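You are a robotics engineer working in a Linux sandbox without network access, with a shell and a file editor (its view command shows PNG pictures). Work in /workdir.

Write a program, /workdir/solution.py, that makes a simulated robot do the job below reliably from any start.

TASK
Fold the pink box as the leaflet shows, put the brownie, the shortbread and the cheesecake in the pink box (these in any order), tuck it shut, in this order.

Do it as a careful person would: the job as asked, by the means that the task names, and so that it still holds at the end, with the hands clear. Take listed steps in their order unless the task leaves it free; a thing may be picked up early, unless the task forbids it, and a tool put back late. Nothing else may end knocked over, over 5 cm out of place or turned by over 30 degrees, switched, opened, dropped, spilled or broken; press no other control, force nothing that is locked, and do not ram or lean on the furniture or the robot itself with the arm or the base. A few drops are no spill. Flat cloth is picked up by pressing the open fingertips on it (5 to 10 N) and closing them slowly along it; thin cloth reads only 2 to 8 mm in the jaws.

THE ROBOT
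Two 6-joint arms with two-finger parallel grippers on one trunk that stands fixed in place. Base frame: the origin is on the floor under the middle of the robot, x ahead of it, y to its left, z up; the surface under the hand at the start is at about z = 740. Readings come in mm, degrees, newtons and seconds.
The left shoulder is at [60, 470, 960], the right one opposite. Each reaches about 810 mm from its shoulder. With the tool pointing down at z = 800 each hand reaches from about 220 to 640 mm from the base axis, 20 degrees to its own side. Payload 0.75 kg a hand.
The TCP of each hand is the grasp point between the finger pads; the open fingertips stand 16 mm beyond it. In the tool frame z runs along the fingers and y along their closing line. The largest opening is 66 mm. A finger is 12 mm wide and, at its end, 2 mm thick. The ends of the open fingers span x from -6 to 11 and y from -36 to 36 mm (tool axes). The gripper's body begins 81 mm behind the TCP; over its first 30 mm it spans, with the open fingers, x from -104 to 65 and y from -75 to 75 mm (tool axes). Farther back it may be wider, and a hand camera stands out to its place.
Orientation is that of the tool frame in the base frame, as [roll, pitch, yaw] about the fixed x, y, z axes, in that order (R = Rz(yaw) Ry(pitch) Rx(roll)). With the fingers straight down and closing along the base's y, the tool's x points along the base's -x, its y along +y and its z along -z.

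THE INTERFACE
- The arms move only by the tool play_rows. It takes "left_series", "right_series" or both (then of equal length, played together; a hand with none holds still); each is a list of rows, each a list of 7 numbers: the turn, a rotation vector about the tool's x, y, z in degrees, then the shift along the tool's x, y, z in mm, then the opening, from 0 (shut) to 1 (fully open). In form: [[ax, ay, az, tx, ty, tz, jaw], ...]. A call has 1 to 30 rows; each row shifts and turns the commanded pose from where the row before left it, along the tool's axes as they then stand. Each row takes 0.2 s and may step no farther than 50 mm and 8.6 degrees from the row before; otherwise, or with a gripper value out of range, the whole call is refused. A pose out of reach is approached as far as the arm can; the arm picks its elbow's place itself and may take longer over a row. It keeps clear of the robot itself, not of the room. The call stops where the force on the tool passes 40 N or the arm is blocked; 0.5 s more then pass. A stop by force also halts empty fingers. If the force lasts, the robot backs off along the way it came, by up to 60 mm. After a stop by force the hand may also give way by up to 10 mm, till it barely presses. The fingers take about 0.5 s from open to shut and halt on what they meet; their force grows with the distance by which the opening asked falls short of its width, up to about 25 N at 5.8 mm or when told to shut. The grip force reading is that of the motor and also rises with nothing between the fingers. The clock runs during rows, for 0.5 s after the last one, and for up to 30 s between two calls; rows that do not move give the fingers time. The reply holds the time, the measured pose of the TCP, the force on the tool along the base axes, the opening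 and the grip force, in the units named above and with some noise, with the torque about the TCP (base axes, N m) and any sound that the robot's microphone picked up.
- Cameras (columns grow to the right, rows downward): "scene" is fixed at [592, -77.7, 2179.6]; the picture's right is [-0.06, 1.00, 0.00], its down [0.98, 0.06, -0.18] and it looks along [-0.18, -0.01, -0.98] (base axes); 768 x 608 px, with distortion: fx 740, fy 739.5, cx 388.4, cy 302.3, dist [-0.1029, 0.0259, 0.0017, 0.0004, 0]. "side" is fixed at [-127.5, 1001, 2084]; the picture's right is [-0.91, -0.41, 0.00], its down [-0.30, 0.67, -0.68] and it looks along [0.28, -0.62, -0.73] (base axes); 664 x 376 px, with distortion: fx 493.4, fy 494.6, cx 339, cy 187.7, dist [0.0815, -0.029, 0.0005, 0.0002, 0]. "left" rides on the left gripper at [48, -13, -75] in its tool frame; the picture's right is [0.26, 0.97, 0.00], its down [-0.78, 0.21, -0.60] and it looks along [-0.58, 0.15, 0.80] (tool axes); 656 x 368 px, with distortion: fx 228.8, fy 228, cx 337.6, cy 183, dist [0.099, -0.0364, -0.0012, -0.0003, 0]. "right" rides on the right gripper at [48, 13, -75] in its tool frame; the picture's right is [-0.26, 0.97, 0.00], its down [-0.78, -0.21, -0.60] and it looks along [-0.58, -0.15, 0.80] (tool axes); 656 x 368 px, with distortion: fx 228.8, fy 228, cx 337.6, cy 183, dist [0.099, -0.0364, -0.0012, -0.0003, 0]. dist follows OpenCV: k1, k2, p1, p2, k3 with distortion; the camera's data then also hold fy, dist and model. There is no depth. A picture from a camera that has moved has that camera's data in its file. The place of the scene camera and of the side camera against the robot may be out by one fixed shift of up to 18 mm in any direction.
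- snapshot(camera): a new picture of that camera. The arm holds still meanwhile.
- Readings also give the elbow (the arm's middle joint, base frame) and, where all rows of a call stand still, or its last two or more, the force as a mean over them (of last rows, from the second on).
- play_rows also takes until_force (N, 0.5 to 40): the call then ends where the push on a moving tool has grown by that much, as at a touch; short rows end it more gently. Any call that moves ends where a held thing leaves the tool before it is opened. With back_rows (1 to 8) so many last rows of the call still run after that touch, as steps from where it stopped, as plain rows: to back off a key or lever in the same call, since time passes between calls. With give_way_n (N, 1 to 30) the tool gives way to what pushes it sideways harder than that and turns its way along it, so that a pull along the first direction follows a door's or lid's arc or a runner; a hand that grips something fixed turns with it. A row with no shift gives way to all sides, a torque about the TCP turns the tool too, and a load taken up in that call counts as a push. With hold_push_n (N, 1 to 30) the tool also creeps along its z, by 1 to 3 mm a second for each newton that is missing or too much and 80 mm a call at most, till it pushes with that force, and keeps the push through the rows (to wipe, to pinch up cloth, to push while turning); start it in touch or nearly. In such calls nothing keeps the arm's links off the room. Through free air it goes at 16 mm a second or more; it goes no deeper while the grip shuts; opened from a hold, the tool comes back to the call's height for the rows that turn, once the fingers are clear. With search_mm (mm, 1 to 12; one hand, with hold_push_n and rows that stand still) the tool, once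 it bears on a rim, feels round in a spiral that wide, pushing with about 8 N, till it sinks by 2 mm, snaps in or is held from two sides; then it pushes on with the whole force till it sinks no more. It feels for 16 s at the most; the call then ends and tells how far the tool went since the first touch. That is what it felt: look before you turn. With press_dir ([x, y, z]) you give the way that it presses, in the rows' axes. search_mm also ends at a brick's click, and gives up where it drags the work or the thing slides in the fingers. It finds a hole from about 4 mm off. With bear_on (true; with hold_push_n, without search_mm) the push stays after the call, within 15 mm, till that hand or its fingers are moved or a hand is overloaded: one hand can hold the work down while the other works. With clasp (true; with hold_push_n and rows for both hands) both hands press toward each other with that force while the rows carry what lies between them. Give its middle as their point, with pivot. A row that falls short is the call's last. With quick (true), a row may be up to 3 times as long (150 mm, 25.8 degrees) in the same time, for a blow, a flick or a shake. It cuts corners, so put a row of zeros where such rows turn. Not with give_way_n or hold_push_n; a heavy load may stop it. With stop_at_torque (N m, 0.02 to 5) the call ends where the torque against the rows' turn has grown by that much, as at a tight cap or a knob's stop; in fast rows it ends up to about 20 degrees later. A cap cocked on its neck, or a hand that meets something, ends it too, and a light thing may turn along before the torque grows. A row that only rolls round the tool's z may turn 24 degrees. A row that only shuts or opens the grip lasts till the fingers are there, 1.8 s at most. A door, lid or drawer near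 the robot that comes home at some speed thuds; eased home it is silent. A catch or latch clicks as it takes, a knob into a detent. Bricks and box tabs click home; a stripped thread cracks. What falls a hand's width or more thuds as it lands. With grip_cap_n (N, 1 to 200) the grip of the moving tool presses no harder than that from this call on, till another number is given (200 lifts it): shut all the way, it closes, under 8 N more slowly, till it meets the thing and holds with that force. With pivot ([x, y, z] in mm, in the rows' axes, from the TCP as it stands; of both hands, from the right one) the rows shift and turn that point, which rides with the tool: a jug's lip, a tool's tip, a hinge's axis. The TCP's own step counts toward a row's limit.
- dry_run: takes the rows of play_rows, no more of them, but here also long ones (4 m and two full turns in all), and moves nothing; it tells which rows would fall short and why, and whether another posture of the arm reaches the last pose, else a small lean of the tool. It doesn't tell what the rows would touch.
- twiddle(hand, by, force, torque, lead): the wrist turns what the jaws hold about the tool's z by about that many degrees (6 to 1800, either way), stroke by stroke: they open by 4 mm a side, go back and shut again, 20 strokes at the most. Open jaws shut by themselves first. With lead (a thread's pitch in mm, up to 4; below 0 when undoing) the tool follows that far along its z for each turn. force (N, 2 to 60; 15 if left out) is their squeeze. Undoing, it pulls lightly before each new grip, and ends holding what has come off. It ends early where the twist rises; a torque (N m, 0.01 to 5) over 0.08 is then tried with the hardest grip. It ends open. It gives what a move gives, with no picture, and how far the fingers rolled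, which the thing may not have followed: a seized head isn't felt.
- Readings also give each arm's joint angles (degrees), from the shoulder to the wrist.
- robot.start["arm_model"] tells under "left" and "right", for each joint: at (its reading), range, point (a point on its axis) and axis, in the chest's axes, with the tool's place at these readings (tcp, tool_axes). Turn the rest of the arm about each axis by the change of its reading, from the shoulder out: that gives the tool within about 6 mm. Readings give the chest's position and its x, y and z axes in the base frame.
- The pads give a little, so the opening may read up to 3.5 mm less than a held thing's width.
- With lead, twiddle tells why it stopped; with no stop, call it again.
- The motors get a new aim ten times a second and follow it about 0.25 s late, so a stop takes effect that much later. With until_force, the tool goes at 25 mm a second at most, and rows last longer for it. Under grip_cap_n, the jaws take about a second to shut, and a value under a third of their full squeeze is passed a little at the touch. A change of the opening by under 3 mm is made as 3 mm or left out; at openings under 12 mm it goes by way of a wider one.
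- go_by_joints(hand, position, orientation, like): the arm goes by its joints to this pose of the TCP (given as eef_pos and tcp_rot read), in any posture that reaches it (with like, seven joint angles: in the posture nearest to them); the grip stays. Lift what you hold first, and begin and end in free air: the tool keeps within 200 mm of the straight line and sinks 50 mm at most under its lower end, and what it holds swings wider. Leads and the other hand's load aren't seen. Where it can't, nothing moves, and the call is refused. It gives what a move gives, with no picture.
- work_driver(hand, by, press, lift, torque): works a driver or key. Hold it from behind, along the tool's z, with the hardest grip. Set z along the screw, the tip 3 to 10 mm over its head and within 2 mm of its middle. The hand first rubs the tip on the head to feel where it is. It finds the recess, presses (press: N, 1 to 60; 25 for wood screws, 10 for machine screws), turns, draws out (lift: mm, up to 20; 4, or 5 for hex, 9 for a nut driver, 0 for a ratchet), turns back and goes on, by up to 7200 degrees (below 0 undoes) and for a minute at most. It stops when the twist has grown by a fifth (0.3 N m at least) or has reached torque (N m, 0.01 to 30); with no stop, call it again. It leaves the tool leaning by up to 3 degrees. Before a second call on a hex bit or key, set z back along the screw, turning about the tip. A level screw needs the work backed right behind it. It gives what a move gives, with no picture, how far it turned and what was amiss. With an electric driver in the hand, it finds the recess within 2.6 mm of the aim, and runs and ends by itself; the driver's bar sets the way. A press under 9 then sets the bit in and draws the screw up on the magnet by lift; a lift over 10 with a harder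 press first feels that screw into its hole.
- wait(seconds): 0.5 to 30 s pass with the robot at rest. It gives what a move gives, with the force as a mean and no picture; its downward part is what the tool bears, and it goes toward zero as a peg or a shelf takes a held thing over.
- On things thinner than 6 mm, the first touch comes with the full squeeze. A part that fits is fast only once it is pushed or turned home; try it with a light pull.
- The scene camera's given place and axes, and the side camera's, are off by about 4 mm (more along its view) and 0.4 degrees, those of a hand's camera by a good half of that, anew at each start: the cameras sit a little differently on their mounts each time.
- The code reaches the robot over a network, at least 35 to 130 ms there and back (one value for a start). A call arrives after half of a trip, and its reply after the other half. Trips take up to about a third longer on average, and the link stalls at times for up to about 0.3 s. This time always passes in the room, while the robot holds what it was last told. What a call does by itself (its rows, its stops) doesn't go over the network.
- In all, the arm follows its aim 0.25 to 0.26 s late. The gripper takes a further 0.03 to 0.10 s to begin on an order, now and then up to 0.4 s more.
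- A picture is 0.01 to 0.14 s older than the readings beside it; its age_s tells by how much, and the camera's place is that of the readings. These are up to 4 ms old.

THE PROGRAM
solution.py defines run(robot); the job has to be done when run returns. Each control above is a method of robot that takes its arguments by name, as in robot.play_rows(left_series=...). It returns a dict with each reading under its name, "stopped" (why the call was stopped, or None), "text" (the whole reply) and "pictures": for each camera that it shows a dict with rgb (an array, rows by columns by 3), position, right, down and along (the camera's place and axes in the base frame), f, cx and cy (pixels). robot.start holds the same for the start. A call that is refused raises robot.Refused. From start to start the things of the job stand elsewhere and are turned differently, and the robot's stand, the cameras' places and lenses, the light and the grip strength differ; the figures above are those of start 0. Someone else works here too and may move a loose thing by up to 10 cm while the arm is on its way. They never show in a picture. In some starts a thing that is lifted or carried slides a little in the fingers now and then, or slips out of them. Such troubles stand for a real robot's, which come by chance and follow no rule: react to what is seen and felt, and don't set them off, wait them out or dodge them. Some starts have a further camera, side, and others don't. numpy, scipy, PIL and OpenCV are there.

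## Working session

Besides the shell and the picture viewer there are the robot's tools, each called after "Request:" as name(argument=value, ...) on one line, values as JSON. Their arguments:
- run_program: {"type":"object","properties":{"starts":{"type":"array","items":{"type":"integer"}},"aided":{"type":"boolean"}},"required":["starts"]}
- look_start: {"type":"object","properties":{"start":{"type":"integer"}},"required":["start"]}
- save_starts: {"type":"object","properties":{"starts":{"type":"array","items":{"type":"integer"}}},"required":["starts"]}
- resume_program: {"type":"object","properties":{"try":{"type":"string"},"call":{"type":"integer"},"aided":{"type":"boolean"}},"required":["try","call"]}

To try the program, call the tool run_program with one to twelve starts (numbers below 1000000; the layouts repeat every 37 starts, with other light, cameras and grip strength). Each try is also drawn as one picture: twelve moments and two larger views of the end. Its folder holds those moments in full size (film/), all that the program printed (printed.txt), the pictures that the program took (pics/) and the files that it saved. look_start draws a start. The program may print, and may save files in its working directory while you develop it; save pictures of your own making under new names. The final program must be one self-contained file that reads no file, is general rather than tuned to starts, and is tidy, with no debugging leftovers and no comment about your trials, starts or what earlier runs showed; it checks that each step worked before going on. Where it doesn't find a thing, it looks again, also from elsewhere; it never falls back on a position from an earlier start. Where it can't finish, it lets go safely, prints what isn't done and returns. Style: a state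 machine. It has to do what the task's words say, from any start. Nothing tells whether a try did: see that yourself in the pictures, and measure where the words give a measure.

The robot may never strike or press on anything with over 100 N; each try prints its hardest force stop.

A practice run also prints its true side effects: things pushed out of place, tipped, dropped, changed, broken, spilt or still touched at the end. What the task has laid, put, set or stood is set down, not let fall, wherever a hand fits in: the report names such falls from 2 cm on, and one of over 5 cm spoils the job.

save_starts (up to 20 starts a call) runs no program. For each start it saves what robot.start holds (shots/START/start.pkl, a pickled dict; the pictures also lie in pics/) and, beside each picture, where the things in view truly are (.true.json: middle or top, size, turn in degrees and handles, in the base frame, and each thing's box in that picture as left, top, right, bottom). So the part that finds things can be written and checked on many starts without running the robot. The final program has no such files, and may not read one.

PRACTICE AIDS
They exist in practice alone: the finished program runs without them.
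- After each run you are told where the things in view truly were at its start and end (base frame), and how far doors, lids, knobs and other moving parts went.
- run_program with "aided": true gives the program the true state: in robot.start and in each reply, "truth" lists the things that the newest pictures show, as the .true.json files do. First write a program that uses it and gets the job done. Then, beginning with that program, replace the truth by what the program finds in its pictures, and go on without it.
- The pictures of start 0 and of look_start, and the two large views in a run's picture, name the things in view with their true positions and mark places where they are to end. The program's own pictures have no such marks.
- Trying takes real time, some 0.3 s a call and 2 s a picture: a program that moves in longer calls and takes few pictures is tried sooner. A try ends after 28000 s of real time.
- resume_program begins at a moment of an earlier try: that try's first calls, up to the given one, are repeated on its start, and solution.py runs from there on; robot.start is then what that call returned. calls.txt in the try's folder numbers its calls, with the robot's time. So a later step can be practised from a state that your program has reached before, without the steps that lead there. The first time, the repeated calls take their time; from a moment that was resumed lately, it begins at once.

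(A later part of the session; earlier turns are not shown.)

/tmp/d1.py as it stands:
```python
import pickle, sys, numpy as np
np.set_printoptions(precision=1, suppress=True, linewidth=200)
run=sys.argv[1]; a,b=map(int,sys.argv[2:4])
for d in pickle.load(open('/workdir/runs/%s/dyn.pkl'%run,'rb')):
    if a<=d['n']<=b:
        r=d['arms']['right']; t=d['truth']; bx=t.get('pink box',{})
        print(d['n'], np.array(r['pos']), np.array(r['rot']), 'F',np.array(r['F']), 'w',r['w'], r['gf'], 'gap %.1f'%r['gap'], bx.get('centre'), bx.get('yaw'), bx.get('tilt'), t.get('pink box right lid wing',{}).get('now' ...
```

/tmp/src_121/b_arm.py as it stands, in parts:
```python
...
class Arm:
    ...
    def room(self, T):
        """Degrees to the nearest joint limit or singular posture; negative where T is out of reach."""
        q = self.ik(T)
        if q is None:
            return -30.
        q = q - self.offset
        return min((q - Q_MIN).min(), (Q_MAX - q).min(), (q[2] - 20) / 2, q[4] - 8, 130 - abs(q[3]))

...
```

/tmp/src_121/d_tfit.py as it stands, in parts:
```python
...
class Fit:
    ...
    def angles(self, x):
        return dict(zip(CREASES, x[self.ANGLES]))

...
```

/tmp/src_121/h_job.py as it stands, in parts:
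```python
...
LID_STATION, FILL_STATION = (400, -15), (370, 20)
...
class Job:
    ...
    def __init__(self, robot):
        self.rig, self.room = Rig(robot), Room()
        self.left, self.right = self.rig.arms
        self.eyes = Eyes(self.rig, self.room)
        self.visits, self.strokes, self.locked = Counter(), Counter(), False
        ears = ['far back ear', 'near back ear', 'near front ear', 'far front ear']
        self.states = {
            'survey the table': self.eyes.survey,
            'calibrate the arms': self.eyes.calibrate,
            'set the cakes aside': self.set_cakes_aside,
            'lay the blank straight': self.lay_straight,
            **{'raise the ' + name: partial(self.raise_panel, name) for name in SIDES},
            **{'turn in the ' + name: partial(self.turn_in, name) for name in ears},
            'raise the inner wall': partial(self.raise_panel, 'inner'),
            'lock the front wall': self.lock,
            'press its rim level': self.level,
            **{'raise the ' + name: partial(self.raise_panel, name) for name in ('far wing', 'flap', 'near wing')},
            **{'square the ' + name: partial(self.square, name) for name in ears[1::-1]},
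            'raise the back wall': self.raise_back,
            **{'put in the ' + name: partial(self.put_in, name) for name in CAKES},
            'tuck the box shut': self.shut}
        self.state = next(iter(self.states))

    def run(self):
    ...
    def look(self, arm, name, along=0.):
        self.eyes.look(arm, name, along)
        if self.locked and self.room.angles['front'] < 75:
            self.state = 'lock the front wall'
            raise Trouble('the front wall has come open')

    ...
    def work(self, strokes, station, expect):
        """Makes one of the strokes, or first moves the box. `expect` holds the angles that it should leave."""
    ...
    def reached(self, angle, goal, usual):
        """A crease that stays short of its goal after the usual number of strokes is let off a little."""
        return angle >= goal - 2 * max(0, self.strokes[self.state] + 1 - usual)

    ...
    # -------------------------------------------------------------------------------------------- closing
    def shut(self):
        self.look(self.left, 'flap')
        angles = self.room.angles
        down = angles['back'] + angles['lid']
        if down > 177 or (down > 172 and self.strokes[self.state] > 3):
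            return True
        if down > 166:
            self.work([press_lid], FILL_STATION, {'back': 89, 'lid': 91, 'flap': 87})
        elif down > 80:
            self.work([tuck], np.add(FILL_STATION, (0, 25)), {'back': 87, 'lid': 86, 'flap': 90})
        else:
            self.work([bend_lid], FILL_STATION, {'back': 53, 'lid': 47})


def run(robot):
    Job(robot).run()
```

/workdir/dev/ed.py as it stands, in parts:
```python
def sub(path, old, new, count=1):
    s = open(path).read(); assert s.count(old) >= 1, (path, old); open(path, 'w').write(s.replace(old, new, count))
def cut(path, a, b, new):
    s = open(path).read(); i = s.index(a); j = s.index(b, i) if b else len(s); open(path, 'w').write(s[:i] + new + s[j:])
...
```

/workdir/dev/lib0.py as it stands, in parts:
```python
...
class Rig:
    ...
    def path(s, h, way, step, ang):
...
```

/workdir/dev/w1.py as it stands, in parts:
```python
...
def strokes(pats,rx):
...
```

```bash
cd /workdir; python3 - <<'E'
import sys; sys.path.insert(0,'dev')
from ed import *
cut(H, "    def shut(self):", "\n\ndef run(robot)", '''    def lid_down(self):
        """How far the lid has come round from lying open; it is level with the rim at 180."""
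        self.look(self.left, 'flap')
        return self.room.angles['back'] + self.room.angles['lid']

    def shut(self):
        down = self.lid_down()
        if down > 166 and self.room.angles['flap'] > 68:
            return True
        if down > 80:
            self.work([tuck], np.add(FILL_STATION, (0, 25)), {'back': 87, 'lid': 86, 'flap': 90})
        else:
            self.work([bend_lid], FILL_STATION, {'back': 53, 'lid': 47})

    def press_shut(self):
        down = self.lid_down()
        if self.strokes[self.state] and self.reached(down, 176, 2):
            return True
        if down > 160:
            self.work([press_lid], FILL_STATION, {'back': 89, 'lid': 91, 'flap': 87})
        else:
            self.state = 'tuck the box shut'
''')
sub(H, """            'tuck the box shut': self.shut}""", """            'tuck the box shut': self.shut,
            'press the lid level': self.press_shut}""")
E
tail -32 src/h_job.py; cat src/d_tfit.py
```

```text
        places = [self.room.box @ frame((*SHELF[name], CARD), Rz(turn))
                  for turn in (range(0, 360, 90) if name == 'brownie' else (90, 270))]
        stroke = next(self.cake_strokes(name, self.left, places, most=30), None) or self.set_aside(name)
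        self.make_cake_stroke(name, stroke[1])

    # -------------------------------------------------------------------------------------------- closing
    def lid_down(self):
        """How far the lid has come round from lying open; it is level with the rim at 180."""
        self.look(self.left, 'flap')
        return self.room.angles['back'] + self.room.angles['lid']

    def shut(self):
        down = self.lid_down()
        if down > 166 and self.room.angles['flap'] > 68:
            return True
        if down > 80:
            self.work([tuck], np.add(FILL_STATION, (0, 25)), {'back': 87, 'lid': 86, 'flap': 90})
        else:
            self.work([bend_lid], FILL_STATION, {'back': 53, 'lid': 47})

    def press_shut(self):
        down = self.lid_down()
        if self.strokes[self.state] and self.reached(down, 176, 2):
            return True
        if down > 160:
            self.work([press_lid], FILL_STATION, {'back': 89, 'lid': 91, 'flap': 87})
        else:
            self.state = 'tuck the box shut'


def run(robot):
    Job(robot).run()


# ------------------------------------------------------------------------------------------------ fitting the box
PINK, WOOD, CUT = range(3)                      # what a ray meets: a face, no card, or a grey cut edge


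def line_of(name):
    """A panel and those that it hangs from."""
    return [name] + line_of(PANELS[name].parent) if name else []


def slabs():
    """Each panel as a convex slab: its bounding planes with their looks, and short pieces of its edges."""
    planes, looks, pieces = np.tile([0., 0, 0, -1], (len(PANELS), 9, 1)), np.full((len(PANELS), 9), PINK), []
    for i, (name, panel) in enumerate(PANELS.items()):
        planes[i, :2] = (0, 0, -1, 0), (0, 0, 1, -CARD)
        creases = [PANELS[other] for other in CREASES if name in (other, PANELS[other].parent)]
        corners = np.insert(panel.outline, 2, 0, 1)
        for j, (a, b) in enumerate(zip(corners, np.roll(corners, -1, 0)), 2):
            along, count = unit(b - a), round(norm(b - a) / 7)
            planes[i, j] = *np.cross(along, Z), -np.cross(along, Z) @ a
            if all(abs(((a + b) / 2 - crease.pivot) @ crease.out) > .1 for crease in creases):
                looks[i, j] = CUT
            pieces += [(i, *a + (b - a) * (k + .5) / count + z * Z, *along) for k in range(count) for z in (0, CARD)]
    pieces = np.array(pieces)
    return planes, looks, pieces[:, 0].astype(int), pieces[:, 1:4], pieces[:, 4:]


PLANES, LOOKS, EDGE_PANEL, EDGE_POINT, EDGE_WAY = slabs()
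MOVES_WITH = np.array([[crease in line_of(name) for crease in CREASES] for name in PANELS])


def trace(poses, eye, rays):
    """What each ray meets first: its look, its panel and its distance."""
    planes = np.float32(PLANES @ inv(frame(-eye) @ poses)).transpose(1, 0, 2)
    slopes = planes[..., :3] @ np.float32(rays.T) + 1e-9
    reach = -planes[..., 3:] / slopes
    entry = np.where(slopes < 0, reach, 0)
    depth = entry.max(0)
    depth[(depth > np.where(slopes > 0, reach, np.inf).min(0)) | (depth == 0)] = np.inf
    panel, ray = depth.argmin(0), np.arange(len(rays))
    depth, missed = depth[panel, ray], np.isinf(depth[panel, ray])
    return np.where(missed, WOOD, LOOKS[panel, entry[:, panel, ray].argmax(0)]), np.where(missed, -1, panel), depth


Edges = namedtuple('Edges', 'panel point gain offset strength weight')


def match_edges(view, camera, poses, radius):
    """Seeks each piece of edge that should show in a picture, up to `radius` pixels to either side of its place."""
    turn, eye = poses[EDGE_PANEL, :3, :3], camera[:3, 3]
    point = np.einsum('nij,nj->ni', turn, EDGE_POINT) + poses[EDGE_PANEL, :3, 3]
    way = np.einsum('nij,nj->ni', turn, EDGE_WAY)
    pixel, ray = norm(point - eye, axis=1) / view.focal[0], unit(point - eye)
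    across = np.cross(way, ray)
    weight, across = np.minimum(1, 1.3 * norm(across, axis=1) / pixel), unit(across) * pixel[:, None]
    (_, brink), _, (_, top) = Room.PLATFORM
    i = np.flatnonzero((ray @ camera[:3, 2] > .5) & (view.sample(view.free, view.pixels(point[None], camera))[0] > .9)
                       & (np.minimum(point[:, 0], view.cast(point, top)[:, 0]) > brink + 10))
    look, panel, depth = (part.reshape(2, -1) for part in trace(
        poses, eye, unit(np.vstack([(point - eye + side * across)[i] for side in (-.7, .7)]))))
    own = panel == EDGE_PANEL[i]
    shows = (look[0] != look[1]) & own.any(0) & (own | (depth > pixel[i] * view.focal[0] - 4)).all(0)
    i, look = i[shows], look[:, shows]
    if not len(i):
        return Edges(i, point[i], point[i], *np.zeros((3, 0)))
    steps = np.arange(-radius - 2, radius + 2.1)
    lines = point[i, None] + steps[:, None] * across[i, None]
    pixels = [view.pixels(lines + along * way[i, None], camera) for along in (-2.4, 0, 2.4)]
    shares = np.mean([view.sample(view.shares, line) for line in pixels], 0)
    gains, losses = (sign * (shares[:, 2:] - shares[:, :-2])[np.arange(len(i)), :, side]
                     for sign, side in zip((1, -1), look[::-1]))
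    light = cv2.blur(abs(shares).sum(-1), (5, 1))[:, 1:-1] + .1
    step = (gains + losses) / light * (view.sample(view.free, pixels[1])[:, 1:-1] > .9)
    best = 1 + (np.minimum(step, .7 + .1 * step) * (1 - .3 * abs(steps[1:-1]) / radius))[:, 1:-1].argmax(1)
    before, peak, after = (step[np.arange(len(i)), best + k] for k in (-1, 0, 1))
    offset = steps[best + 1] + np.clip(.5 * (before - after) / np.minimum(before + after - 2 * peak, -.01), -1, 1)
    strength = np.clip((peak - .15) / .35, 0, 1)
    return Edges(EDGE_PANEL[i], point[i], across[i] / pixel[i, None] ** 2, offset, strength, weight[i])


class Fit:
    """Fits the folded blank to pictures. Its figures are the box's place, the creases' angles and, for each picture,
    a twist that takes the camera to where it truly was. Each has a guess and a spread."""
    ANGLES = slice(3, 3 + len(CREASES))

    def __init__(self, views, box, angles, place_spread, angle_spread, camera_spread):
        self.views = views
        self.x = self.guess = np.r_[place_of(box), [angles[name] for name in CREASES], np.zeros(6 * len(views))]
        self.spread = np.r_[place_spread, angle_spread, np.tile(np.repeat(camera_spread, 3), len(views))]
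        self.information = np.diag(self.spread ** -2.)

    def angles(self, x):
        return dict(zip(CREASES, x[self.ANGLES]))

    def seen_angles(self):
        """The fitted angles. Creases that the pictures tell little about keep their guess; nearly flat is flat."""
        seen = (np.diag(inv(self.information)) < .8) | (self.spread > 10)
        angles = self.angles(np.where(seen, self.x, self.guess))
        return {name: angle * (abs(angle) > 1.5) for name, angle in angles.items()}

    def poses(self, x):
        return on_table(*x[:3]) @ np.array(list(unfolded(self.angles(x)).values()))

    def cameras(self, x):
        return [view.pose @ twist(own) for view, own in zip(self.views, x[self.ANGLES.stop:].reshape(-1, 6))]

    def edges(self, x, radius):
        poses = self.poses(x)
        return [match_edges(view, camera, poses, radius) for view, camera in zip(self.views, self.cameras(x))]

    def surprise(self, x):
        return norm((x - self.guess) / self.spread) ** 2

    def support(self, x, within=1.5):
        """For each panel, how much of its edges is found in place, and how much should show."""
        edges = Edges(*map(np.concatenate, zip(*self.edges(x, np.ceil(within)))))
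        found = edges.strength / (1 + (edges.offset / within) ** 4)
        return [np.bincount(edges.panel, edges.weight * share, len(PANELS)) for share in (found, 1)]

    def worth(self, x, within=1.5):
        found, due = self.support(x, within)
        return found.sum() - .3 * due.sum()

    def direction(self, changes):
        step = np.zeros(len(self.x))
        step[self.ANGLES] = [changes.get(name, 0) for name in CREASES]
        return step

    def possible(self, x):
        return x[self.ANGLES].min() > -8 and x[self.ANGLES].max() < 112

    def cover(self, steps, mm=4., size=150):
        """Moves along these steps, coarsely and then finely, till the outline covers most pink and least wood."""
        middle, around = self.x[:2], mm * np.arange(-size, size + 1)
        plans = [view.plan(view.free * np.clip(2 * (view.pink - view.wood), -1, 1) * (view.is_pink() | view.is_wood()),
                           middle[0] + around, middle[1] + around, TABLE) for view in self.views]

        def covered(x):
            faces = [apply(pose, panel.face) for pose, panel in zip(self.poses(x), PANELS.values())]
            return sum(np.vdot(plan, painted([view.cast(face, TABLE) - middle for face in faces], size, mm))
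                       for view, plan in zip(self.views, plans)) * mm ** 2 / 150 - self.surprise(x)

        best = covered(self.x)
        for scale, step in product((16, 16, 8, 8, 4, 4, 2, 2), steps):
            for x in filter(self.possible, [self.x + k * scale * step for k in (-2, -1, 1, 2)]):
                best, self.x = max((best, self.x), (covered(x), x), key=lambda choice: choice[0])

    def scan(self, name):
        """Sets a crease to the angle at which most of the edges are found."""
        now = self.angles(self.x)[name]
        turns = [turn for turn in np.arange(-108, 109, 4) if -3 < now + turn < 104 or not turn]
        self.x = max((self.x + self.direction({name: turn}) for turn in turns),
                     key=lambda x: self.worth(x, 2.5) - self.surprise(x) / 2)

    def refine(self, radii):
        """Gauss-Newton steps on the edges that are found within each of these radii in turn."""
        for radius in radii:
            poses, cameras, rows = self.poses(self.x), self.cameras(self.x), []
            axes = [X, Y, Z] + [pose[:3, :3] @ np.cross(PANELS[name].out, Z) for pose, name in zip(poses[1:], CREASES)]
            pivots = [apply(pose, panel.pivot) for pose, panel in zip(poses, PANELS.values())]
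            found = self.edges(self.x, radius)
            for k, (camera, edges) in enumerate(zip(cameras, found)):
                def turning(pivot):
                    return np.radians(np.cross(edges.point - pivot, edges.gain))

                turns = np.stack([turning(pivot) @ axis for pivot, axis in zip(pivots, axes[2:])], 1)
                own = -np.hstack([edges.gain @ camera[:3, :3], turning(camera[:3, 3]) @ camera[:3, :3]])
                rows.append(np.hstack([edges.gain[:, :2], turns[:, :1], turns[:, 1:] * MOVES_WITH[edges.panel],
                                       np.kron(np.eye(len(cameras))[k], own)]))
            J, edges = np.vstack(rows), Edges(*map(np.concatenate, zip(*found)))
            step, prior = np.zeros(len(self.x)), self.spread ** -2.
            for scale in np.maximum(.8, radius * np.array([.7, .5, .35, .25, .25])):
                weight = edges.weight * edges.strength / (1 + ((edges.offset - J @ step) / scale) ** 2) / scale ** 2
                self.information = J.T * weight @ J + np.diag(prior)
                step = np.linalg.solve(self.information, J.T @ (weight * edges.offset) + prior * (self.guess - self.x))
            self.x = self.x + step


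def fit_box(views, box, angles, loose):
    """Fits the box from a guess in which the loose creases may be far out."""
    spread = [30 if name in loose and name != 'rim' else 3 if angles[name] else .05 for name in CREASES]
    fit = Fit(views, box, angles, (40, 40, 10), spread, (.7, .15))
    loose = [name for name in CREASES if name in loose and name != 'rim']
    fit.cover([*np.eye(3, len(fit.x)) * [[1], [1], [.3]],
               *(fit.direction({name: .3 if name in ('back', 'lid') else 1}) for name in loose)])
    fit.refine((8, 5))
    for name in loose:
        if name not in ('back', 'lid'):
            fit.scan(name)
    fit.refine((5, 3, 2, 2))
    return fit


def best_fit(views, box, shapes, loose):
    return max((fit_box(views, box, angles, loose) for angles in shapes), key=lambda fit: fit.worth(fit.x))


def sight_blank(view, box):
    """The flat blank's pose in the camera's frame with its covariance, or None."""
    fit = Fit([view], box, dict.fromkeys(CREASES, 0), [.001] * 3, [.001] * len(CREASES), (10, 5))
    fit.refine((30, 24, 18, 12, 8, 5, 3, 2, 2))
    found, due = map(sum, fit.support(fit.x))
    if found > max(30, .5 * due):
        return view, inv(fit.cameras(fit.x)[0]) @ box, inv(fit.information)[-6:, -6:]


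def calibrate(arms, sightings, box):
    """Sets the arms' joint offsets and camera seats so that their sightings of the blank agree; gives its pose."""
    spread = np.r_[np.tile([1, .6, .6, 2, 2, 2.5, 2, 2, 2, .3, .3, .3], 2), 30, 30, 1, 5]
    weights = [np.linalg.cholesky(inv(.5 * covariance + np.diag([.4] * 3 + [.08] * 3) ** 2)).T
               for _, _, covariance in sightings]

    def moved(x):
        return frame(box[:3, 3] + x[24:27], Rz(x[27]) @ box[:3, :3])

    def misfit(scaled):
        x, misses = scaled * spread, []
        for (view, seen, _), weight in zip(sightings, weights):
            own = x[12 * arms.index(view.arm):][:12]
            camera = view.arm.fk(view.q + own[:6]) @ view.arm.given_mount @ twist(own[6:])
            misses.append(weight @ untwist(inv(camera) @ moved(x) @ inv(seen)))
        return np.concatenate(misses + [scaled])

    x = least_squares(misfit, np.zeros(28), loss='soft_l1', f_scale=2).x * spread
    for arm, own in zip(arms, x[:24].reshape(2, 12)):
        motors = arm.ik(arm.goal) - arm.offset
        arm.offset, arm.mount = own[:6], arm.given_mount @ twist(own[6:])
        arm.aim = arm.aim._replace(point=arm.aim.point._replace(pose=arm.fk(motors + arm.offset)))
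    return on_table(*place_of(moved(x)))
```

```bash
cd /workdir; grep -B4 "Trouble.*force on the tool" runs/1[0-2][0-9]_*/dbg.txt | grep -E ">|Trouble|!! " | cut -c1-190 | grep -v "hardest press" | tail -40
```

```text
runs/101_start73/dbg.txt-  > 1157 3184s prise far wing -245 1 0 margin 33
runs/101_start73/dbg.txt-   !! 1172 ['stopped in row 2 (right hand): the force on the tool passed its limit at 40 N (the readings are from after the stop); the commanded pose is ']
runs/101_start73/dbg.txt:Trouble (raise the far wing): stopped in row 2 (right hand): the force on the tool passed its limit at 40 N (the readings are from after the stop)
runs/101_start73/dbg.txt-   !! 1173 ['stopped in row 4 (right hand): the force on the tool passed its limit at 40 N (the readings are from after the stop); the commanded pose is ']
runs/101_start73/dbg.txt:Trouble in drawing back: stopped in row 4 (right hand): the force on the tool passed its limit at 40 N (the readings are from after the stop)
runs/101_start87/dbg.txt-  > 869 2161s carry right near side -40 -1.0 0 [460. -30.  90.] margin 39
runs/101_start87/dbg.txt-  > 887 2190s prise near wing -240 -1 0 margin 56
runs/101_start87/dbg.txt-   !! 903 ['stopped in row 4 (right hand): the force on the tool passed its limit at 40 N (the readings are from after the stop); the commanded pose is ']
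runs/101_start87/dbg.txt:Trouble (raise the near wing): stopped in row 4 (right hand): the force on the tool passed its limit at 40 N (the readings are from after the stop)
runs/102_start91/dbg.txt-  > 588 1406s carry right near side -40 -1.0 0 [345. -20.  90.] margin 27
runs/102_start91/dbg.txt-  > 602 1438s prise far wing -245 1 0 margin 34
runs/102_start91/dbg.txt-   !! 613 ['stopped in row 4 (right hand): the force on the tool passed its limit at 40 N (the readings are from after the stop); the commanded pose is ']
runs/102_start91/dbg.txt:Trouble (raise the far wing): stopped in row 4 (right hand): the force on the tool passed its limit at 40 N (the readings are from after the stop)
runs/105_start114/dbg.txt-  > 769 1823s scoop 32 138 near wing -240 -1 0 margin 23
runs/105_start114/dbg.txt-  > 786 1875s flatten near wing -240 -1 0 margin 40
runs/105_start114/dbg.txt-   !! 797 ['stopped in row 3 (right hand): the force on the tool passed its limit at 40 N (the readings are from after the stop); the commanded pose is ']
runs/105_start114/dbg.txt:Trouble (raise the near wing): stopped in row 3 (right hand): the force on the tool passed its limit at 40 N (the readings are from after the stop)
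runs/105_start118/dbg.txt-  > 798 1902s scoop 32 138 near wing -240 -1 0 margin 34
runs/105_start118/dbg.txt-  > 813 1947s flatten near wing -240 -1 0 margin 53
runs/105_start118/dbg.txt-   !! 825 ['stopped in row 4 (right hand): the force on the tool passed its limit at 40 N (the readings are from after the stop); the commanded pose is ']
runs/105_start118/dbg.txt:Trouble (raise the near wing): stopped in row 4 (right hand): the force on the tool passed its limit at 40 N (the readings are from after the stop)
runs/114_start239/dbg.txt-  > 448 1004s prise inner 0 -1 0 margin 64
runs/114_start239/dbg.txt-  > 470 1064s prise inner 0 -1 0 margin 65
runs/114_start239/dbg.txt-   !! 484 ['stopped in row 2 (right hand): the force on the tool passed its limit at 40 N (the readings are from after the stop); the commanded pose is ']
runs/114_start239/dbg.txt:Trouble (raise the inner wall): stopped in row 2 (right hand): the force on the tool passed its limit at 40 N (the readings are from after the stop)
runs/114_start549/dbg.txt-  > 382 879s carry right near side -40 -1.0 0 [ 362. -290.   90.] margin 16
runs/114_start549/dbg.txt-  > 398 911s prise inner 0 -1 0 margin 70
runs/114_start549/dbg.txt-   !! 414 ['stopped in row 5 (right hand): the force on the tool passed its limit at 40 N (the readings are from after the stop); the commanded pose is ']
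runs/114_start549/dbg.txt:Trouble (raise the inner wall): stopped in row 5 (right hand): the force on the tool passed its limit at 40 N (the readings are from after the stop)
runs/114_start585/dbg.txt-  > 662 1587s scoop 32 138 near wing -240 -1 0 margin 31
runs/114_start585/dbg.txt-  > 679 1633s flatten near wing -240 -1 0 margin 48
runs/114_start585/dbg.txt-   !! 692 ['stopped in row 5 (right hand): the force on the tool passed its limit at 40 N (the readings are from after the stop); the commanded pose is ']
runs/114_start585/dbg.txt:Trouble (raise the near wing): stopped in row 5 (right hand): the force on the tool passed its limit at 40 N (the readings are from after the stop)
runs/114_start592/dbg.txt-  > 386 889s carry right far side -40 1.0 0 [ 362. -290.   90.] margin 90
runs/114_start592/dbg.txt-  > 398 919s prise inner 0 -1 0 margin 61
runs/114_start592/dbg.txt-   !! 410 ['stopped in row 4 (right hand): the force on the tool passed its limit at 40 N (the readings are from after the stop); the commanded pose is ']
runs/114_start592/dbg.txt:Trouble (raise the inner wall): stopped in row 4 (right hand): the force on the tool passed its limit at 40 N (the readings are from after the stop)
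runs/120_start511/dbg.txt-  > 110 250s prise far side -55 1 0 margin 48
runs/120_start511/dbg.txt-   !! 123 ['stopped in row 2 (right hand): the force on the tool passed its limit at 40 N (the readings are from after the stop); the commanded pose is ']
runs/120_start511/dbg.txt:Trouble (raise the far side): stopped in row 2 (right hand): the force on the tool passed its limit at 40 N (the readings are from after the stop)
```

```bash
cd /workdir; for r in "114_start239 478 486" "114_start549 408 416" "114_start592 404 412" "120_start511 117 125" "114_start585 686 694" "105_start118 819 827"; do echo $r; python3 /tmp/d1.py $r | cut -c1-150; done
```

```text
114_start239 478 486
478 [ 360.9 -129.2  759.7] [ 180.    -2.4 -179.1] F [ 4.1 12.5 19.9] w 65.5 7.6 gap 46.9 [361.0, -297.0, 741.0] -179.0 0 None
479 [ 362.7 -134.9  767.7] [ 167.    -1.6 -178.7] F [ 4.9  9.6 21.2] w 64.4 7.3 gap 46.9 [362.0, -298.0, 741.0] -178.0 0 None
480 [ 364.6 -138.8  772.1] [ 159.    -0.5 -179.1] F [ 4.  10.7 20.9] w 63.3 7.3 gap 46.9 [362.0, -298.0, 741.0] -178.0 0 None
481 [ 366.7 -143.1  776.1] [ 150.8    0.3 -179.4] F [ 1.5  9.6 20.9] w 61.8 7.5 gap 46.9 [362.0, -298.0, 741.0] -178.0 0 None
482 [ 368.4 -146.7  778.5] [142.6   0.4 179.8] F [ 1.8  6.6 16.1] w 55.1 5.8 gap 46.9 [362.0, -301.0, 741.0] -178.0 0 None
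483 [ 367.6 -147.7  777.3] [142.9   0.2 179.8] F [ 1.1  7.6 18.6] w 51.5 6.4 gap 46.9 [362.0, -306.0, 741.0] -178.0 0 None
484 [ 367.9 -146.1  779.7] [ 141.4    0.6 -179.8] F [-0.3 -1.2 -1.4] w 56.0 0.1 gap 46.9 [362.0, -308.0, 742.0] -178.0 0 None
485 [ 368.1 -145.1  781.2] [141.5   0.7 179.8] F [4.2 4.4 3.5] w 64.4 0.1 gap 66.0 [362.0, -309.0, 742.0] -178.0 0 None
486 [ 362.5 -175.8  837.1] [ 141.9    0.  -179.9] F [ 0.9  1.7 -2.9] w 65.7 0.1 gap 66.0 [359.0, -317.0, 742.0] -177.0 0 None
114_start549 408 416
408 [ 360.4 -134.5  765.1] [169.7  -3.1 177.1] F [ 3.1  8.2 19.2] w 64.4 9.8 gap 50.4 [356.0, -296.0, 741.0] -180.0 0 None
409 [ 359.5 -136.4  768.9] [161.   -3.2 177.5] F [ 3.5  7.8 16.9] w 63.6 9.8 gap 50.4 [356.0, -296.0, 741.0] -180.0 0 None
410 [ 359.5 -136.4  768.9] [161.1  -3.2 177.5] F [ 3.5  8.7 19.3] w 63.6 9.9 gap 50.4 [356.0, -296.0, 741.0] -180.0 0 None
411 [ 358.3 -138.3  772.1] [152.3  -3.7 178. ] F [ 3.6  7.5 16.4] w 55.6 7.4 gap 50.4 [356.0, -301.0, 742.0] -179.0 0 None
412 [ 357.5 -138.6  771. ] [152.4  -3.6 178.2] F [ 3.3  9.5 18.8] w 52.8 7.8 gap 50.4 [357.0, -304.0, 741.0] -179.0 0 None
413 [ 359.3 -140.5  775.3] [142.9  -3.4 178.7] F [ 1.2  6.7 18.9] w 51.2 8.2 gap 50.4 [357.0, -304.0, 741.0] -179.0 0 None
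414 [ 361.4 -143.2  778.2] [134.3  -3.4 178.8] F [-0.6 -0.4  2.1] w 50.0 0.1 gap 50.4 [357.0, -309.0, 742.0] -179.0 0 None
415 [ 360.9 -138.9  783.5] [133.8  -3.1 179.2] F [1.3 3.2 4.5] w 64.8 0.1 gap 66.0 [357.0, -309.0, 742.0] -179.0 0 None
416 [ 358.6 -179.5  834.5] [135.2  -3.5 178.9] F [ 2.3  1.6 -4.1] w 66.0 0.1 gap 66.0 [356.0, -315.0, 742.0] -179.0 0 None
114_start592 404 412
404 [ 364.7 -118.2  759.2] [ 179.4    0.2 -179.9] F [ 2.3 10.1 19.2] w 65.5 10.2 gap 50.4 [364.0, -289.0, 742.0] -179.0 0 None
405 [ 364.9 -123.4  765.7] [ 168.1    0.3 -179.8] F [ 2.6  9.3 21.5] w 64.5 9.2 gap 50.4 [364.0, -289.0, 742.0] -179.0 0 None
406 [ 365.3 -127.7  769.5] [ 160.2    0.4 -179.9] F [ 2.1  8.1 22.3] w 63.8 10.0 gap 50.4 [364.0, -289.0, 742.0] -179.0 0 None
407 [ 365.6 -132.8  772.6] [152.4   0.5 180. ] F [ 2.1  8.8 21.3] w 62.2 9.2 gap 50.4 [364.0, -289.0, 742.0] -179.0 0 None
408 [ 364.5 -137.9  772. ] [ 144.6    0.1 -180. ] F [ 1.5  7.1 14.8] w 52.2 5.7 gap 50.4 [364.0, -296.0, 742.0] -179.0 0 None
409 [ 364.1 -138.3  771.8] [ 144.8    0.1 -179.9] F [ 0.5  6.7 19.8] w 52.2 5.4 gap 50.4 [364.0, -297.0, 742.0] -179.0 0 None
410 [ 364.5 -140.5  775.4] [ 138.     0.5 -179.4] F [-0.9 -0.6  1.2] w 51.5 0.1 gap 50.4 [364.0, -303.0, 742.0] -179.0 0 None
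411 [ 364.7 -138.2  778.1] [ 137.6    0.4 -179.4] F [-0.5  0.7  3.4] w 65.5 0.0 gap 66.0 [364.0, -304.0, 742.0] -179.0 0 None
412 [ 365.1 -171.7  834.6] [ 138.2    0.8 -179.2] F [ 0.4  0.2 -2.6] w 66.0 0.0 gap 66.0 [364.0, -304.0, 742.0] -179.0 0 None
120_start511 117 125
117 [ 406.6 -225.2  768.5] [-159.1    0.   -93.4] F [10.   1.9 21.3] w 57.0 5.5 gap 49.2 [314.0, -173.0, 741.0] 175.0 0 None
118 [ 400.2 -223.   771.1] [-151.4    0.6  -93. ] F [ 6.2  0.1 24.9] w 54.7 7.9 gap 49.2 [314.0, -173.0, 741.0] 175.0 0 None
119 [ 399.9 -223.   771.3] [-151.4    0.6  -93.1] F [ 7.   1.1 17.4] w 54.7 7.1 gap 49.2 [314.0, -173.0, 741.0] 175.0 0 None
120 [ 399.7 -223.   771.3] [-151.2    0.6  -93.1] F [ 9.2  1.8 18.9] w 54.7 7.0 gap 49.2 [314.0, -173.0, 741.0] 175.0 0 None
121 [ 395.4 -221.   772.4] [-143.5    0.7  -92.6] F [ 5.  -1.5 13.2] w 50.5 4.2 gap 49.2 [313.0, -173.0, 741.0] 175.0 0 None
122 [ 395.3 -221.   772.2] [-143.4    0.7  -92.5] F [ 5.   0.3 18.9] w 50.9 4.5 gap 49.2 [313.0, -173.0, 741.0] 175.0 0 None
123 [ 391.8 -219.5  772.9] [-135.5    0.9  -92.1] F [-1.3  0.   5.7] w 49.0 0.1 gap 49.2 [304.0, -172.0, 741.0] 175.0 0 None
124 [ 396.4 -220.1  778.8] [-134.6    1.3  -92.4] F [ 1.2 -1.7  7.1] w 65.0 0.1 gap 66.0 [304.0, -172.0, 741.0] 175.0 0 None
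125 [ 360.2 -219.8  828.9] [-135.4    0.9  -92.6] F [ 1.6  1.3 -3.8] w 66.1 0.1 gap 66.0 [298.0, -172.0, 742.0] 174.0 0 None
114_start585 686 694
686 [ 404.3 -262.7  765. ] [166.4  -2.2 -88.3] F [-1.7  0.6 19.3] w 64.9 0.0 gap 66.0 [465.0, -27.0, 742.0] -179.0 0 81.5
687 [ 417.  -263.5  769. ] [147.6  -3.6 -88.5] F [-5.1 -1.5 21.8] w 55.7 0.0 gap 55.3 [464.0, -27.0, 742.0] -179.0 0 105.7
688 [ 423.7 -263.5  763.6] [143.9  -3.9 -88.3] F [-8.1 -4.  23.4] w 35.4 0.0 gap 36.9 [464.0, -27.0, 742.0] -179.0 0 132.0
689 [ 423.7 -263.4  763.7] [143.9  -3.9 -88.3] F [-9.4 -3.6 21.8] w 35.5 0.0 gap 36.9 [464.0, -27.0, 742.0] -179.0 0 131.9
690 [ 421.6 -263.1  760.9] [158.9  -3.1 -88.2] F [ 0.5  0.5 23.4] w 26.9 0.1 gap 26.1 [464.0, -27.0, 742.0] -179.0 0 154.2
691 [ 421.6 -263.1  760.8] [159.2  -3.1 -88.2] F [ 0.5  1.3 24. ] w 26.9 0.0 gap 26.1 [464.0, -27.0, 742.0] -179.0 0 154.5
692 [ 418.9 -262.5  769.2] [146.7  -3.4 -88.3] F [3.3 1.6 5.9] w 55.0 0.1 gap 66.0 [468.0, -26.0, 742.0] -179.0 0 103.0
693 [ 419.4 -261.7  771.9] [147.2  -3.8 -88.2] F [1.9 3.  8.1] w 64.8 0.1 gap 66.0 [473.0, -24.0, 742.0] -178.0 0 92.4
694 [ 443.5 -263.6  824.5] [147.   -4.9 -89.1] F [ 0.6  0.2 -2.3] w 66.0 0.1 gap 66.0 [473.0, -25.0, 742.0] -178.0 0 92.4
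105_start118 819 827
819 [ 398.8 -257.   769. ] [163.8   3.4 -91.6] F [-3.7 -1.3 12.6] w 65.3 0.0 gap 63.7 [470.0, -25.0, 742.0] 179.0 0 78.5
820 [ 399.1 -257.   768.9] [163.7   3.4 -91.6] F [-2.8 -1.  19. ] w 64.9 0.1 gap 63.7 [470.0, -25.0, 742.0] 179.0 0 78.5
821 [ 413.7 -255.5  775.1] [144.9   4.2 -91.5] F [-7.3 -2.6 22.5] w 53.0 0.1 gap 53.0 [470.0, -25.0, 742.0] 179.0 0 105.7
822 [ 420.2 -255.7  770.3] [141.7   4.2 -91.6] F [-7.1 -2.1 21.7] w 34.3 0.0 gap 35.3 [470.0, -26.0, 742.0] 179.0 0 131.0
823 [ 417.4 -256.7  765.3] [156.6   3.5 -91.1] F [ 0.8  2.  25.6] w 25.5 0.0 gap 25.0 [470.0, -26.0, 742.0] 179.0 0 154.9
824 [ 417.3 -256.7  765.3] [156.8   3.4 -91.1] F [ 0.6  0.7 24.6] w 25.5 0.1 gap 25.0 [470.0, -25.0, 742.0] 179.0 0 154.9
825 [ 416.6 -253.9  775.3] [145.2   3.7 -91.1] F [3.6 1.  5.8] w 52.7 0.0 gap 66.0 [475.0, -24.0, 742.0] 179.0 0 102.3
826 [ 416.2 -252.2  778. ] [146.1   3.3 -91.6] F [ 3.3  2.8 10.7] w 64.3 0.0 gap 66.0 [480.0, -22.0, 742.0] 180.0 0 92.7
827 [ 437.9 -258.9  829. ] [145.5   2.5 -91.2] F [ 0.2 -0.1 -2.1] w 65.6 0.1 gap 66.0 [481.0, -23.0, 742.0] 180.0 0 92.7
```

```bash
cd /workdir; cat src/*.py > solution.py; python3 -m py_compile solution.py; awk 'length>120' solution.py | wc -l; cp -r src /tmp/src_122; cp solution.py /tmp/final_c.py
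```

```text
0
```

Request:
run_program(starts=[712,713,714,715,716,717,718,719,720,721,722,723])

```text
start 712: the program ran to its end; ended at 2757 s after 1066 calls; force stops 0; side effects: none; picture: runs/122_start712/film.png
truly, at the start (base frame, mm): pink box middle [426.0, -46.0, 741.0], turned 168.0 degrees; brownie middle [314.0, 182.0, 751.0], turned -22.0 degrees; pink box inside top [426.0, -48.0, 743.0], turned 168.0 degrees; shortbread middle [375.0, 311.0, 749.0], turned 7.0 degrees; cheesecake middle [639.0, 284.0, 751.0], turned -113.0 degrees; pink box right side middle [311.0, -22.0, 741.0], turned to 0.0 degrees (shut 90.0, open 0.0); pink box right back ear middle [287.0, -141.0, 741.0], turned to 0.0 degrees (shut 90.0, open 0.0); pink box right front ear middle [337.0, 98.0, 741.0], turned to -0.0 degrees (shut 90.0, open 0.0); pink box back wall middle [401.0, -166.0, 741.0], turned to -0.0 degrees (shut 90.0, open 0.0); pink box front wall middle [451.0, 73.0, 741.0], turned to -0.0 degrees (shut 90.0, open 0.0); pink box inner wall middle [463.0, 130.0, 741.0], turned to 0.0 degrees (shut 90.0, open 0.0); pink box right lid wing middle [271.0, -262.0, 741.0], turned to 0.0 degrees (shut 90.0, open 0.0); pink box wall top middle [457.0, 102.0, 741.0], turned to -0.0 degrees (shut 90.0, open 0.0); pink box left side middle [541.0, -70.0, 741.0], turned to 0.0 degrees (shut 90.0, open 0.0); pink box lid middle [377.0, -280.0, 741.0], turned to 0.0 degrees (shut 90.0, open 0.0); pink box left back ear middle [516.0, -189.0, 741.0], turned to 0.0 degrees (shut 90.0, open 0.0)
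truly, at the end (base frame, mm): pink box middle [368.0, 23.0, 741.0], turned 179.0 degrees; brownie middle [359.0, -7.0, 754.0], turned -1.0 degrees; pink box inside top [368.0, 21.0, 743.0], turned 179.0 degrees; shortbread middle [329.0, 58.0, 752.0], turned 179.0 degrees; pink box wall top middle [370.0, 117.0, 793.0], turned to 89.2 degrees (shut 90.0, open 0.0); pink box right front ear middle [308.0, 118.0, 767.0], turned to 89.6 degrees (shut 90.0, open 0.0); pink box front wall middle [370.0, 120.0, 767.0], turned to 89.4 degrees (shut 90.0, open 0.0)
truly, parts that move: pink box right side turns from 90 (shut) to 0 (open) degrees: 0 at the start, 0 to 138.4 on the way, 89.4 at the end; pink box right back ear turns from 90 (shut) to 0 (open) degrees: 0 at the start, -5.9 to 153.2 on the way, 89.4 at the end; pink box right front ear turns from 90 (shut) to 0 (open) degrees: -0 at the start, -5.7 to 140.3 on the way, 89.6 at the end; pink box back wall turns from 90 (shut) to 0 (open) degrees: -0 at the start, -1.2 to 90.5 on the way, 87.5 at the end; pink box front wall turns from 90 (shut) to 0 (open) degrees: -0 at the start, -0.7 to 90.6 on the way, 89.4 at the end; pink box inner wall turns from 90 (shut) to 0 (open) degrees: 0 at the start, 0 to 125.9 on the way, 90 at the end; pink box right lid wing turns from 90 (shut) to 0 (open) degrees: 0 at the start, 0 to 154.6 on the way, 91.6 at the end; pink box wall top turns from 90 (shut) to 0 (open) degrees: -0 at the start, -0 to 94 on the way, 89.2 at the end
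Done: survey the table
Done: calibrate the arms
Done: set the cakes aside
Done: lay the blank straight
Done: raise the far side
Done: raise the near side
Done: turn in the far back ear
Done: turn in the near back ear
Done: turn in the near front ear
Done: turn in the far front ear
Done: raise the inner wall
Done: lock the front wall
Done: press its rim level
Done: raise the far wing
Done: raise the flap
Done: raise the near wing
Done: square the near back ear
Done: square the far back ear
Done: raise the back wall
Done: put in the cheesecake
Done: put in the shortbread
Done: put in the brownie
Done: tuck the box shut
Done: press the lid level

start 713: the program ran to its end; ended at 3111 s after 1215 calls; force stops 0; side effects: none; picture: runs/122_start713/film.png
truly, at the start (base frame, mm): pink box middle [344.0, -248.0, 741.0], turned -160.0 degrees; brownie middle [332.0, 63.0, 751.0], turned -30.0 degrees; pink box inside top [345.0, -249.0, 743.0], turned -160.0 degrees; shortbread middle [451.0, 130.0, 749.0], turned 28.0 degrees; cheesecake middle [503.0, -15.0, 751.0], turned -1.0 degrees; pink box inner wall middle [284.0, -79.0, 741.0], turned to 0.0 degrees (shut 90.0, open 0.0); pink box left front ear middle [413.0, -93.0, 741.0], turned to -0.0 degrees (shut 90.0, open 0.0); pink box wall top middle [294.0, -105.0, 741.0], turned to -0.0 degrees (shut 90.0, open 0.0); pink box front wall middle [303.0, -133.0, 741.0], turned to -0.0 degrees (shut 90.0, open 0.0); pink box right front ear middle [193.0, -172.0, 741.0], turned to -0.0 degrees (shut 90.0, open 0.0); pink box right side middle [234.0, -287.0, 741.0], turned to 0.0 degrees (shut 90.0, open 0.0); pink box left side middle [455.0, -208.0, 741.0], turned to 0.0 degrees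 (shut 90.0, open 0.0); pink box back wall middle [385.0, -363.0, 741.0], turned to -0.0 degrees (shut 90.0, open 0.0); pink box right back ear middle [275.0, -402.0, 741.0], turned to 0.0 degrees (shut 90.0, open 0.0); pink box left back ear middle [495.0, -323.0, 741.0], turned to 0.0 degrees (shut 90.0, open 0.0)
truly, at the end (base frame, mm): pink box middle [369.0, 18.0, 741.0], turned 179.0 degrees; brownie middle [360.0, -11.0, 754.0], turned 88.0 degrees; pink box inside top [369.0, 16.0, 743.0], turned 179.0 degrees; shortbread middle [329.0, 53.0, 752.0], turned 178.0 degrees; cheesecake middle [409.0, 50.0, 754.0], turned 178.0 degrees; brass vane wheel middle [574.0, 580.0, 805.0], turned -90.0 degrees; chime parts board middle [536.0, 635.0, 786.0], turned -90.0 degrees; pink box wall top middle [371.0, 111.0, 793.0], turned to 89.7 degrees (shut 90.0, open 0.0); pink box right front ear middle [308.0, 113.0, 767.0], turned to 89.6 degrees (shut 90.0, open 0.0); pink box front wall middle [371.0, 114.0, 767.0], turned to 89.4 degrees (shut 90.0, open 0.0)
truly, parts that move: pink box inner wall turns from 90 (shut) to 0 (open) degrees: 0 at the start, 0 to 125.2 on the way, 89.5 at the end; pink box left front ear turns from 90 (shut) to 0 (open) degrees: -0 at the start, -4.3 to 139.6 on the way, 89.6 at the end; pink box wall top turns from 90 (shut) to 0 (open) degrees: -0 at the start, -0 to 93.9 on the way, 89.7 at the end; pink box front wall turns from 90 (shut) to 0 (open) degrees: -0 at the start, -0.2 to 90.6 on the way, 89.4 at the end; pink box right front ear turns from 90 (shut) to 0 (open) degrees: -0 at the start, -5.5 to 139.9 on the way, 89.6 at the end; pink box right side turns from 90 (shut) to 0 (open) degrees: 0 at the start,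 0 to 138.3 on the way, 89.4 at the end; pink box left side turns from 90 (shut) to 0 (open) degrees: 0 at the start, 0 to 137.5 on the way, 89.4 at the end; pink box back wall turns from 90 (shut) to 0 (open) degrees: -0 at the start, -0.9 to 90.5 on the way, 87.1 at the end
Done: survey the table
Done: calibrate the arms
Done: set the cakes aside
Done: lay the blank straight
Done: raise the far side
Done: raise the near side
Done: turn in the far back ear
Done: turn in the near back ear
Done: turn in the near front ear
Done: turn in the far front ear
Done: raise the inner wall
Done: lock the front wall
Done: press its rim level
Done: raise the far wing
Done: raise the flap
Done: raise the near wing
Done: square the near back ear
Done: square the far back ear
Done: raise the back wall
Trouble (put in the cheesecake): the cheesecake is no longer there
Done: put in the cheesecake
Done: put in the shortbread
Done: put in the brownie
Done: tuck the box shut
Done: press the lid level

start 714: the program ran to its end; ended at 2730 s after 1067 calls; force stops 0; side effects: none; picture: runs/122_start714/film.png
truly, at the start (base frame, mm): pink box middle [449.0, -212.0, 741.0], turned 166.0 degrees; brownie middle [599.0, 27.0, 751.0], turned 22.0 degrees; pink box inside top [449.0, -213.0, 743.0], turned 166.0 degrees; shortbread middle [367.0, 120.0, 749.0], turned -57.0 degrees; cheesecake middle [583.0, 246.0, 751.0], turned 25.0 degrees; pink box right side middle [336.0, -182.0, 741.0], turned to 0.0 degrees (shut 90.0, open 0.0); pink box right back ear middle [306.0, -300.0, 741.0], turned to 0.0 degrees (shut 90.0, open 0.0); pink box back wall middle [419.0, -330.0, 741.0], turned to -0.0 degrees (shut 90.0, open 0.0); pink box right front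 ear middle [366.0, -64.0, 741.0], turned to -0.0 degrees (shut 90.0, open 0.0); pink box front wall middle [480.0, -93.0, 741.0], turned to -0.0 degrees (shut 90.0, open 0.0); pink box wall top middle [487.0, -65.0, 741.0], turned to -0.0 degrees (shut 90.0, open 0.0); pink box left side middle [563.0, -241.0, 741.0], turned to 0.0 degrees (shut 90.0, open 0.0); pink box inner wall middle [494.0, -38.0, 741.0], turned to 0.0 degrees (shut 90.0, open 0.0); pink box right lid wing middle [285.0, -420.0, 741.0], turned to 0.0 degrees (shut 90.0, open 0.0); pink box left back ear middle [532.0, -359.0, 741.0], turned to 0.0 degrees (shut 90.0, open 0.0); pink box lid middle [390.0, -443.0, 741.0], turned to 0.0 degrees (shut 90.0, open 0.0)
truly, at the end (base frame, mm): pink box middle [369.0, 22.0, 741.0], turned 179.0 degrees; brownie middle [358.0, -5.0, 754.0], turned 89.0 degrees; pink box inside top [369.0, 21.0, 743.0], turned 179.0 degrees; shortbread middle [334.0, 55.0, 752.0], turned -1.0 degrees; cheesecake middle [406.0, 57.0, 754.0], turned 179.0 degrees; pink box wall top middle [370.0, 116.0, 792.0], turned to 91.3 degrees (shut 90.0, open 0.0); pink box right front ear middle [308.0, 117.0, 767.0], turned to 89.6 degrees (shut 90.0, open 0.0); pink box front wall middle [370.0, 119.0, 767.0], turned to 89.4 degrees (shut 90.0, open 0.0)
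truly, parts that move: pink box right side turns from 90 (shut) to 0 (open) degrees: 0 at the start, 0 to 139 on the way, 89.4 at the end; pink box right back ear turns from 90 (shut) to 0 (open) degrees: 0 at the start, -6.8 to 154 on the way, 89.4 at the end; pink box back wall turns from 90 (shut) to 0 (open) degrees: -0 at the start, -1.3 to 90.5 on the way, 87 at the end; pink box right front ear turns from 90 (shut) to 0 (open) degrees: -0 at the start, -6.6 to 137.8 on the way, 89.6 at the end; pink box front wall turns from 90 (shut) to 0 (open) degrees: -0 at the start, -0.2 to 90.5 on the way, 89.4 at the end; pink box wall top turns from 90 (shut) to 0 (open) degrees: -0 at the start, -0 to 94 on the way, 91.3 at the end; pink box left side turns from 90 (shut) to 0 (open) degrees: 0 at the start, 0 to 137.7 on the way, 89.7 at the end; pink box inner wall turns from 90 (shut) to 0 (open) degrees: 0 at the start, -0.2 to 124.9 on the way, 87.9 at the end
Done: survey the table
Done: calibrate the arms
Done: set the cakes aside
Done: lay the blank straight
Done: raise the far side
Done: raise the near side
Done: turn in the far back ear
Done: turn in the near back ear
Done: turn in the near front ear
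Done: turn in the far front ear
Done: raise the inner wall
Done: lock the front wall
Done: press its rim level
Done: raise the far wing
Done: raise the flap
Done: raise the near wing
Done: square the near back ear
Done: square the far back ear
Done: raise the back wall
Done: put in the cheesecake
Done: put in the shortbread
Trouble (put in the brownie): the brownie is no longer there
Done: put in the brownie
Done: tuck the box shut
Done: press the lid level

start 715: the program ran to its end; ended at 3716 s after 1435 calls; force stops 0; side effects: none; picture: runs/122_start715/film.png
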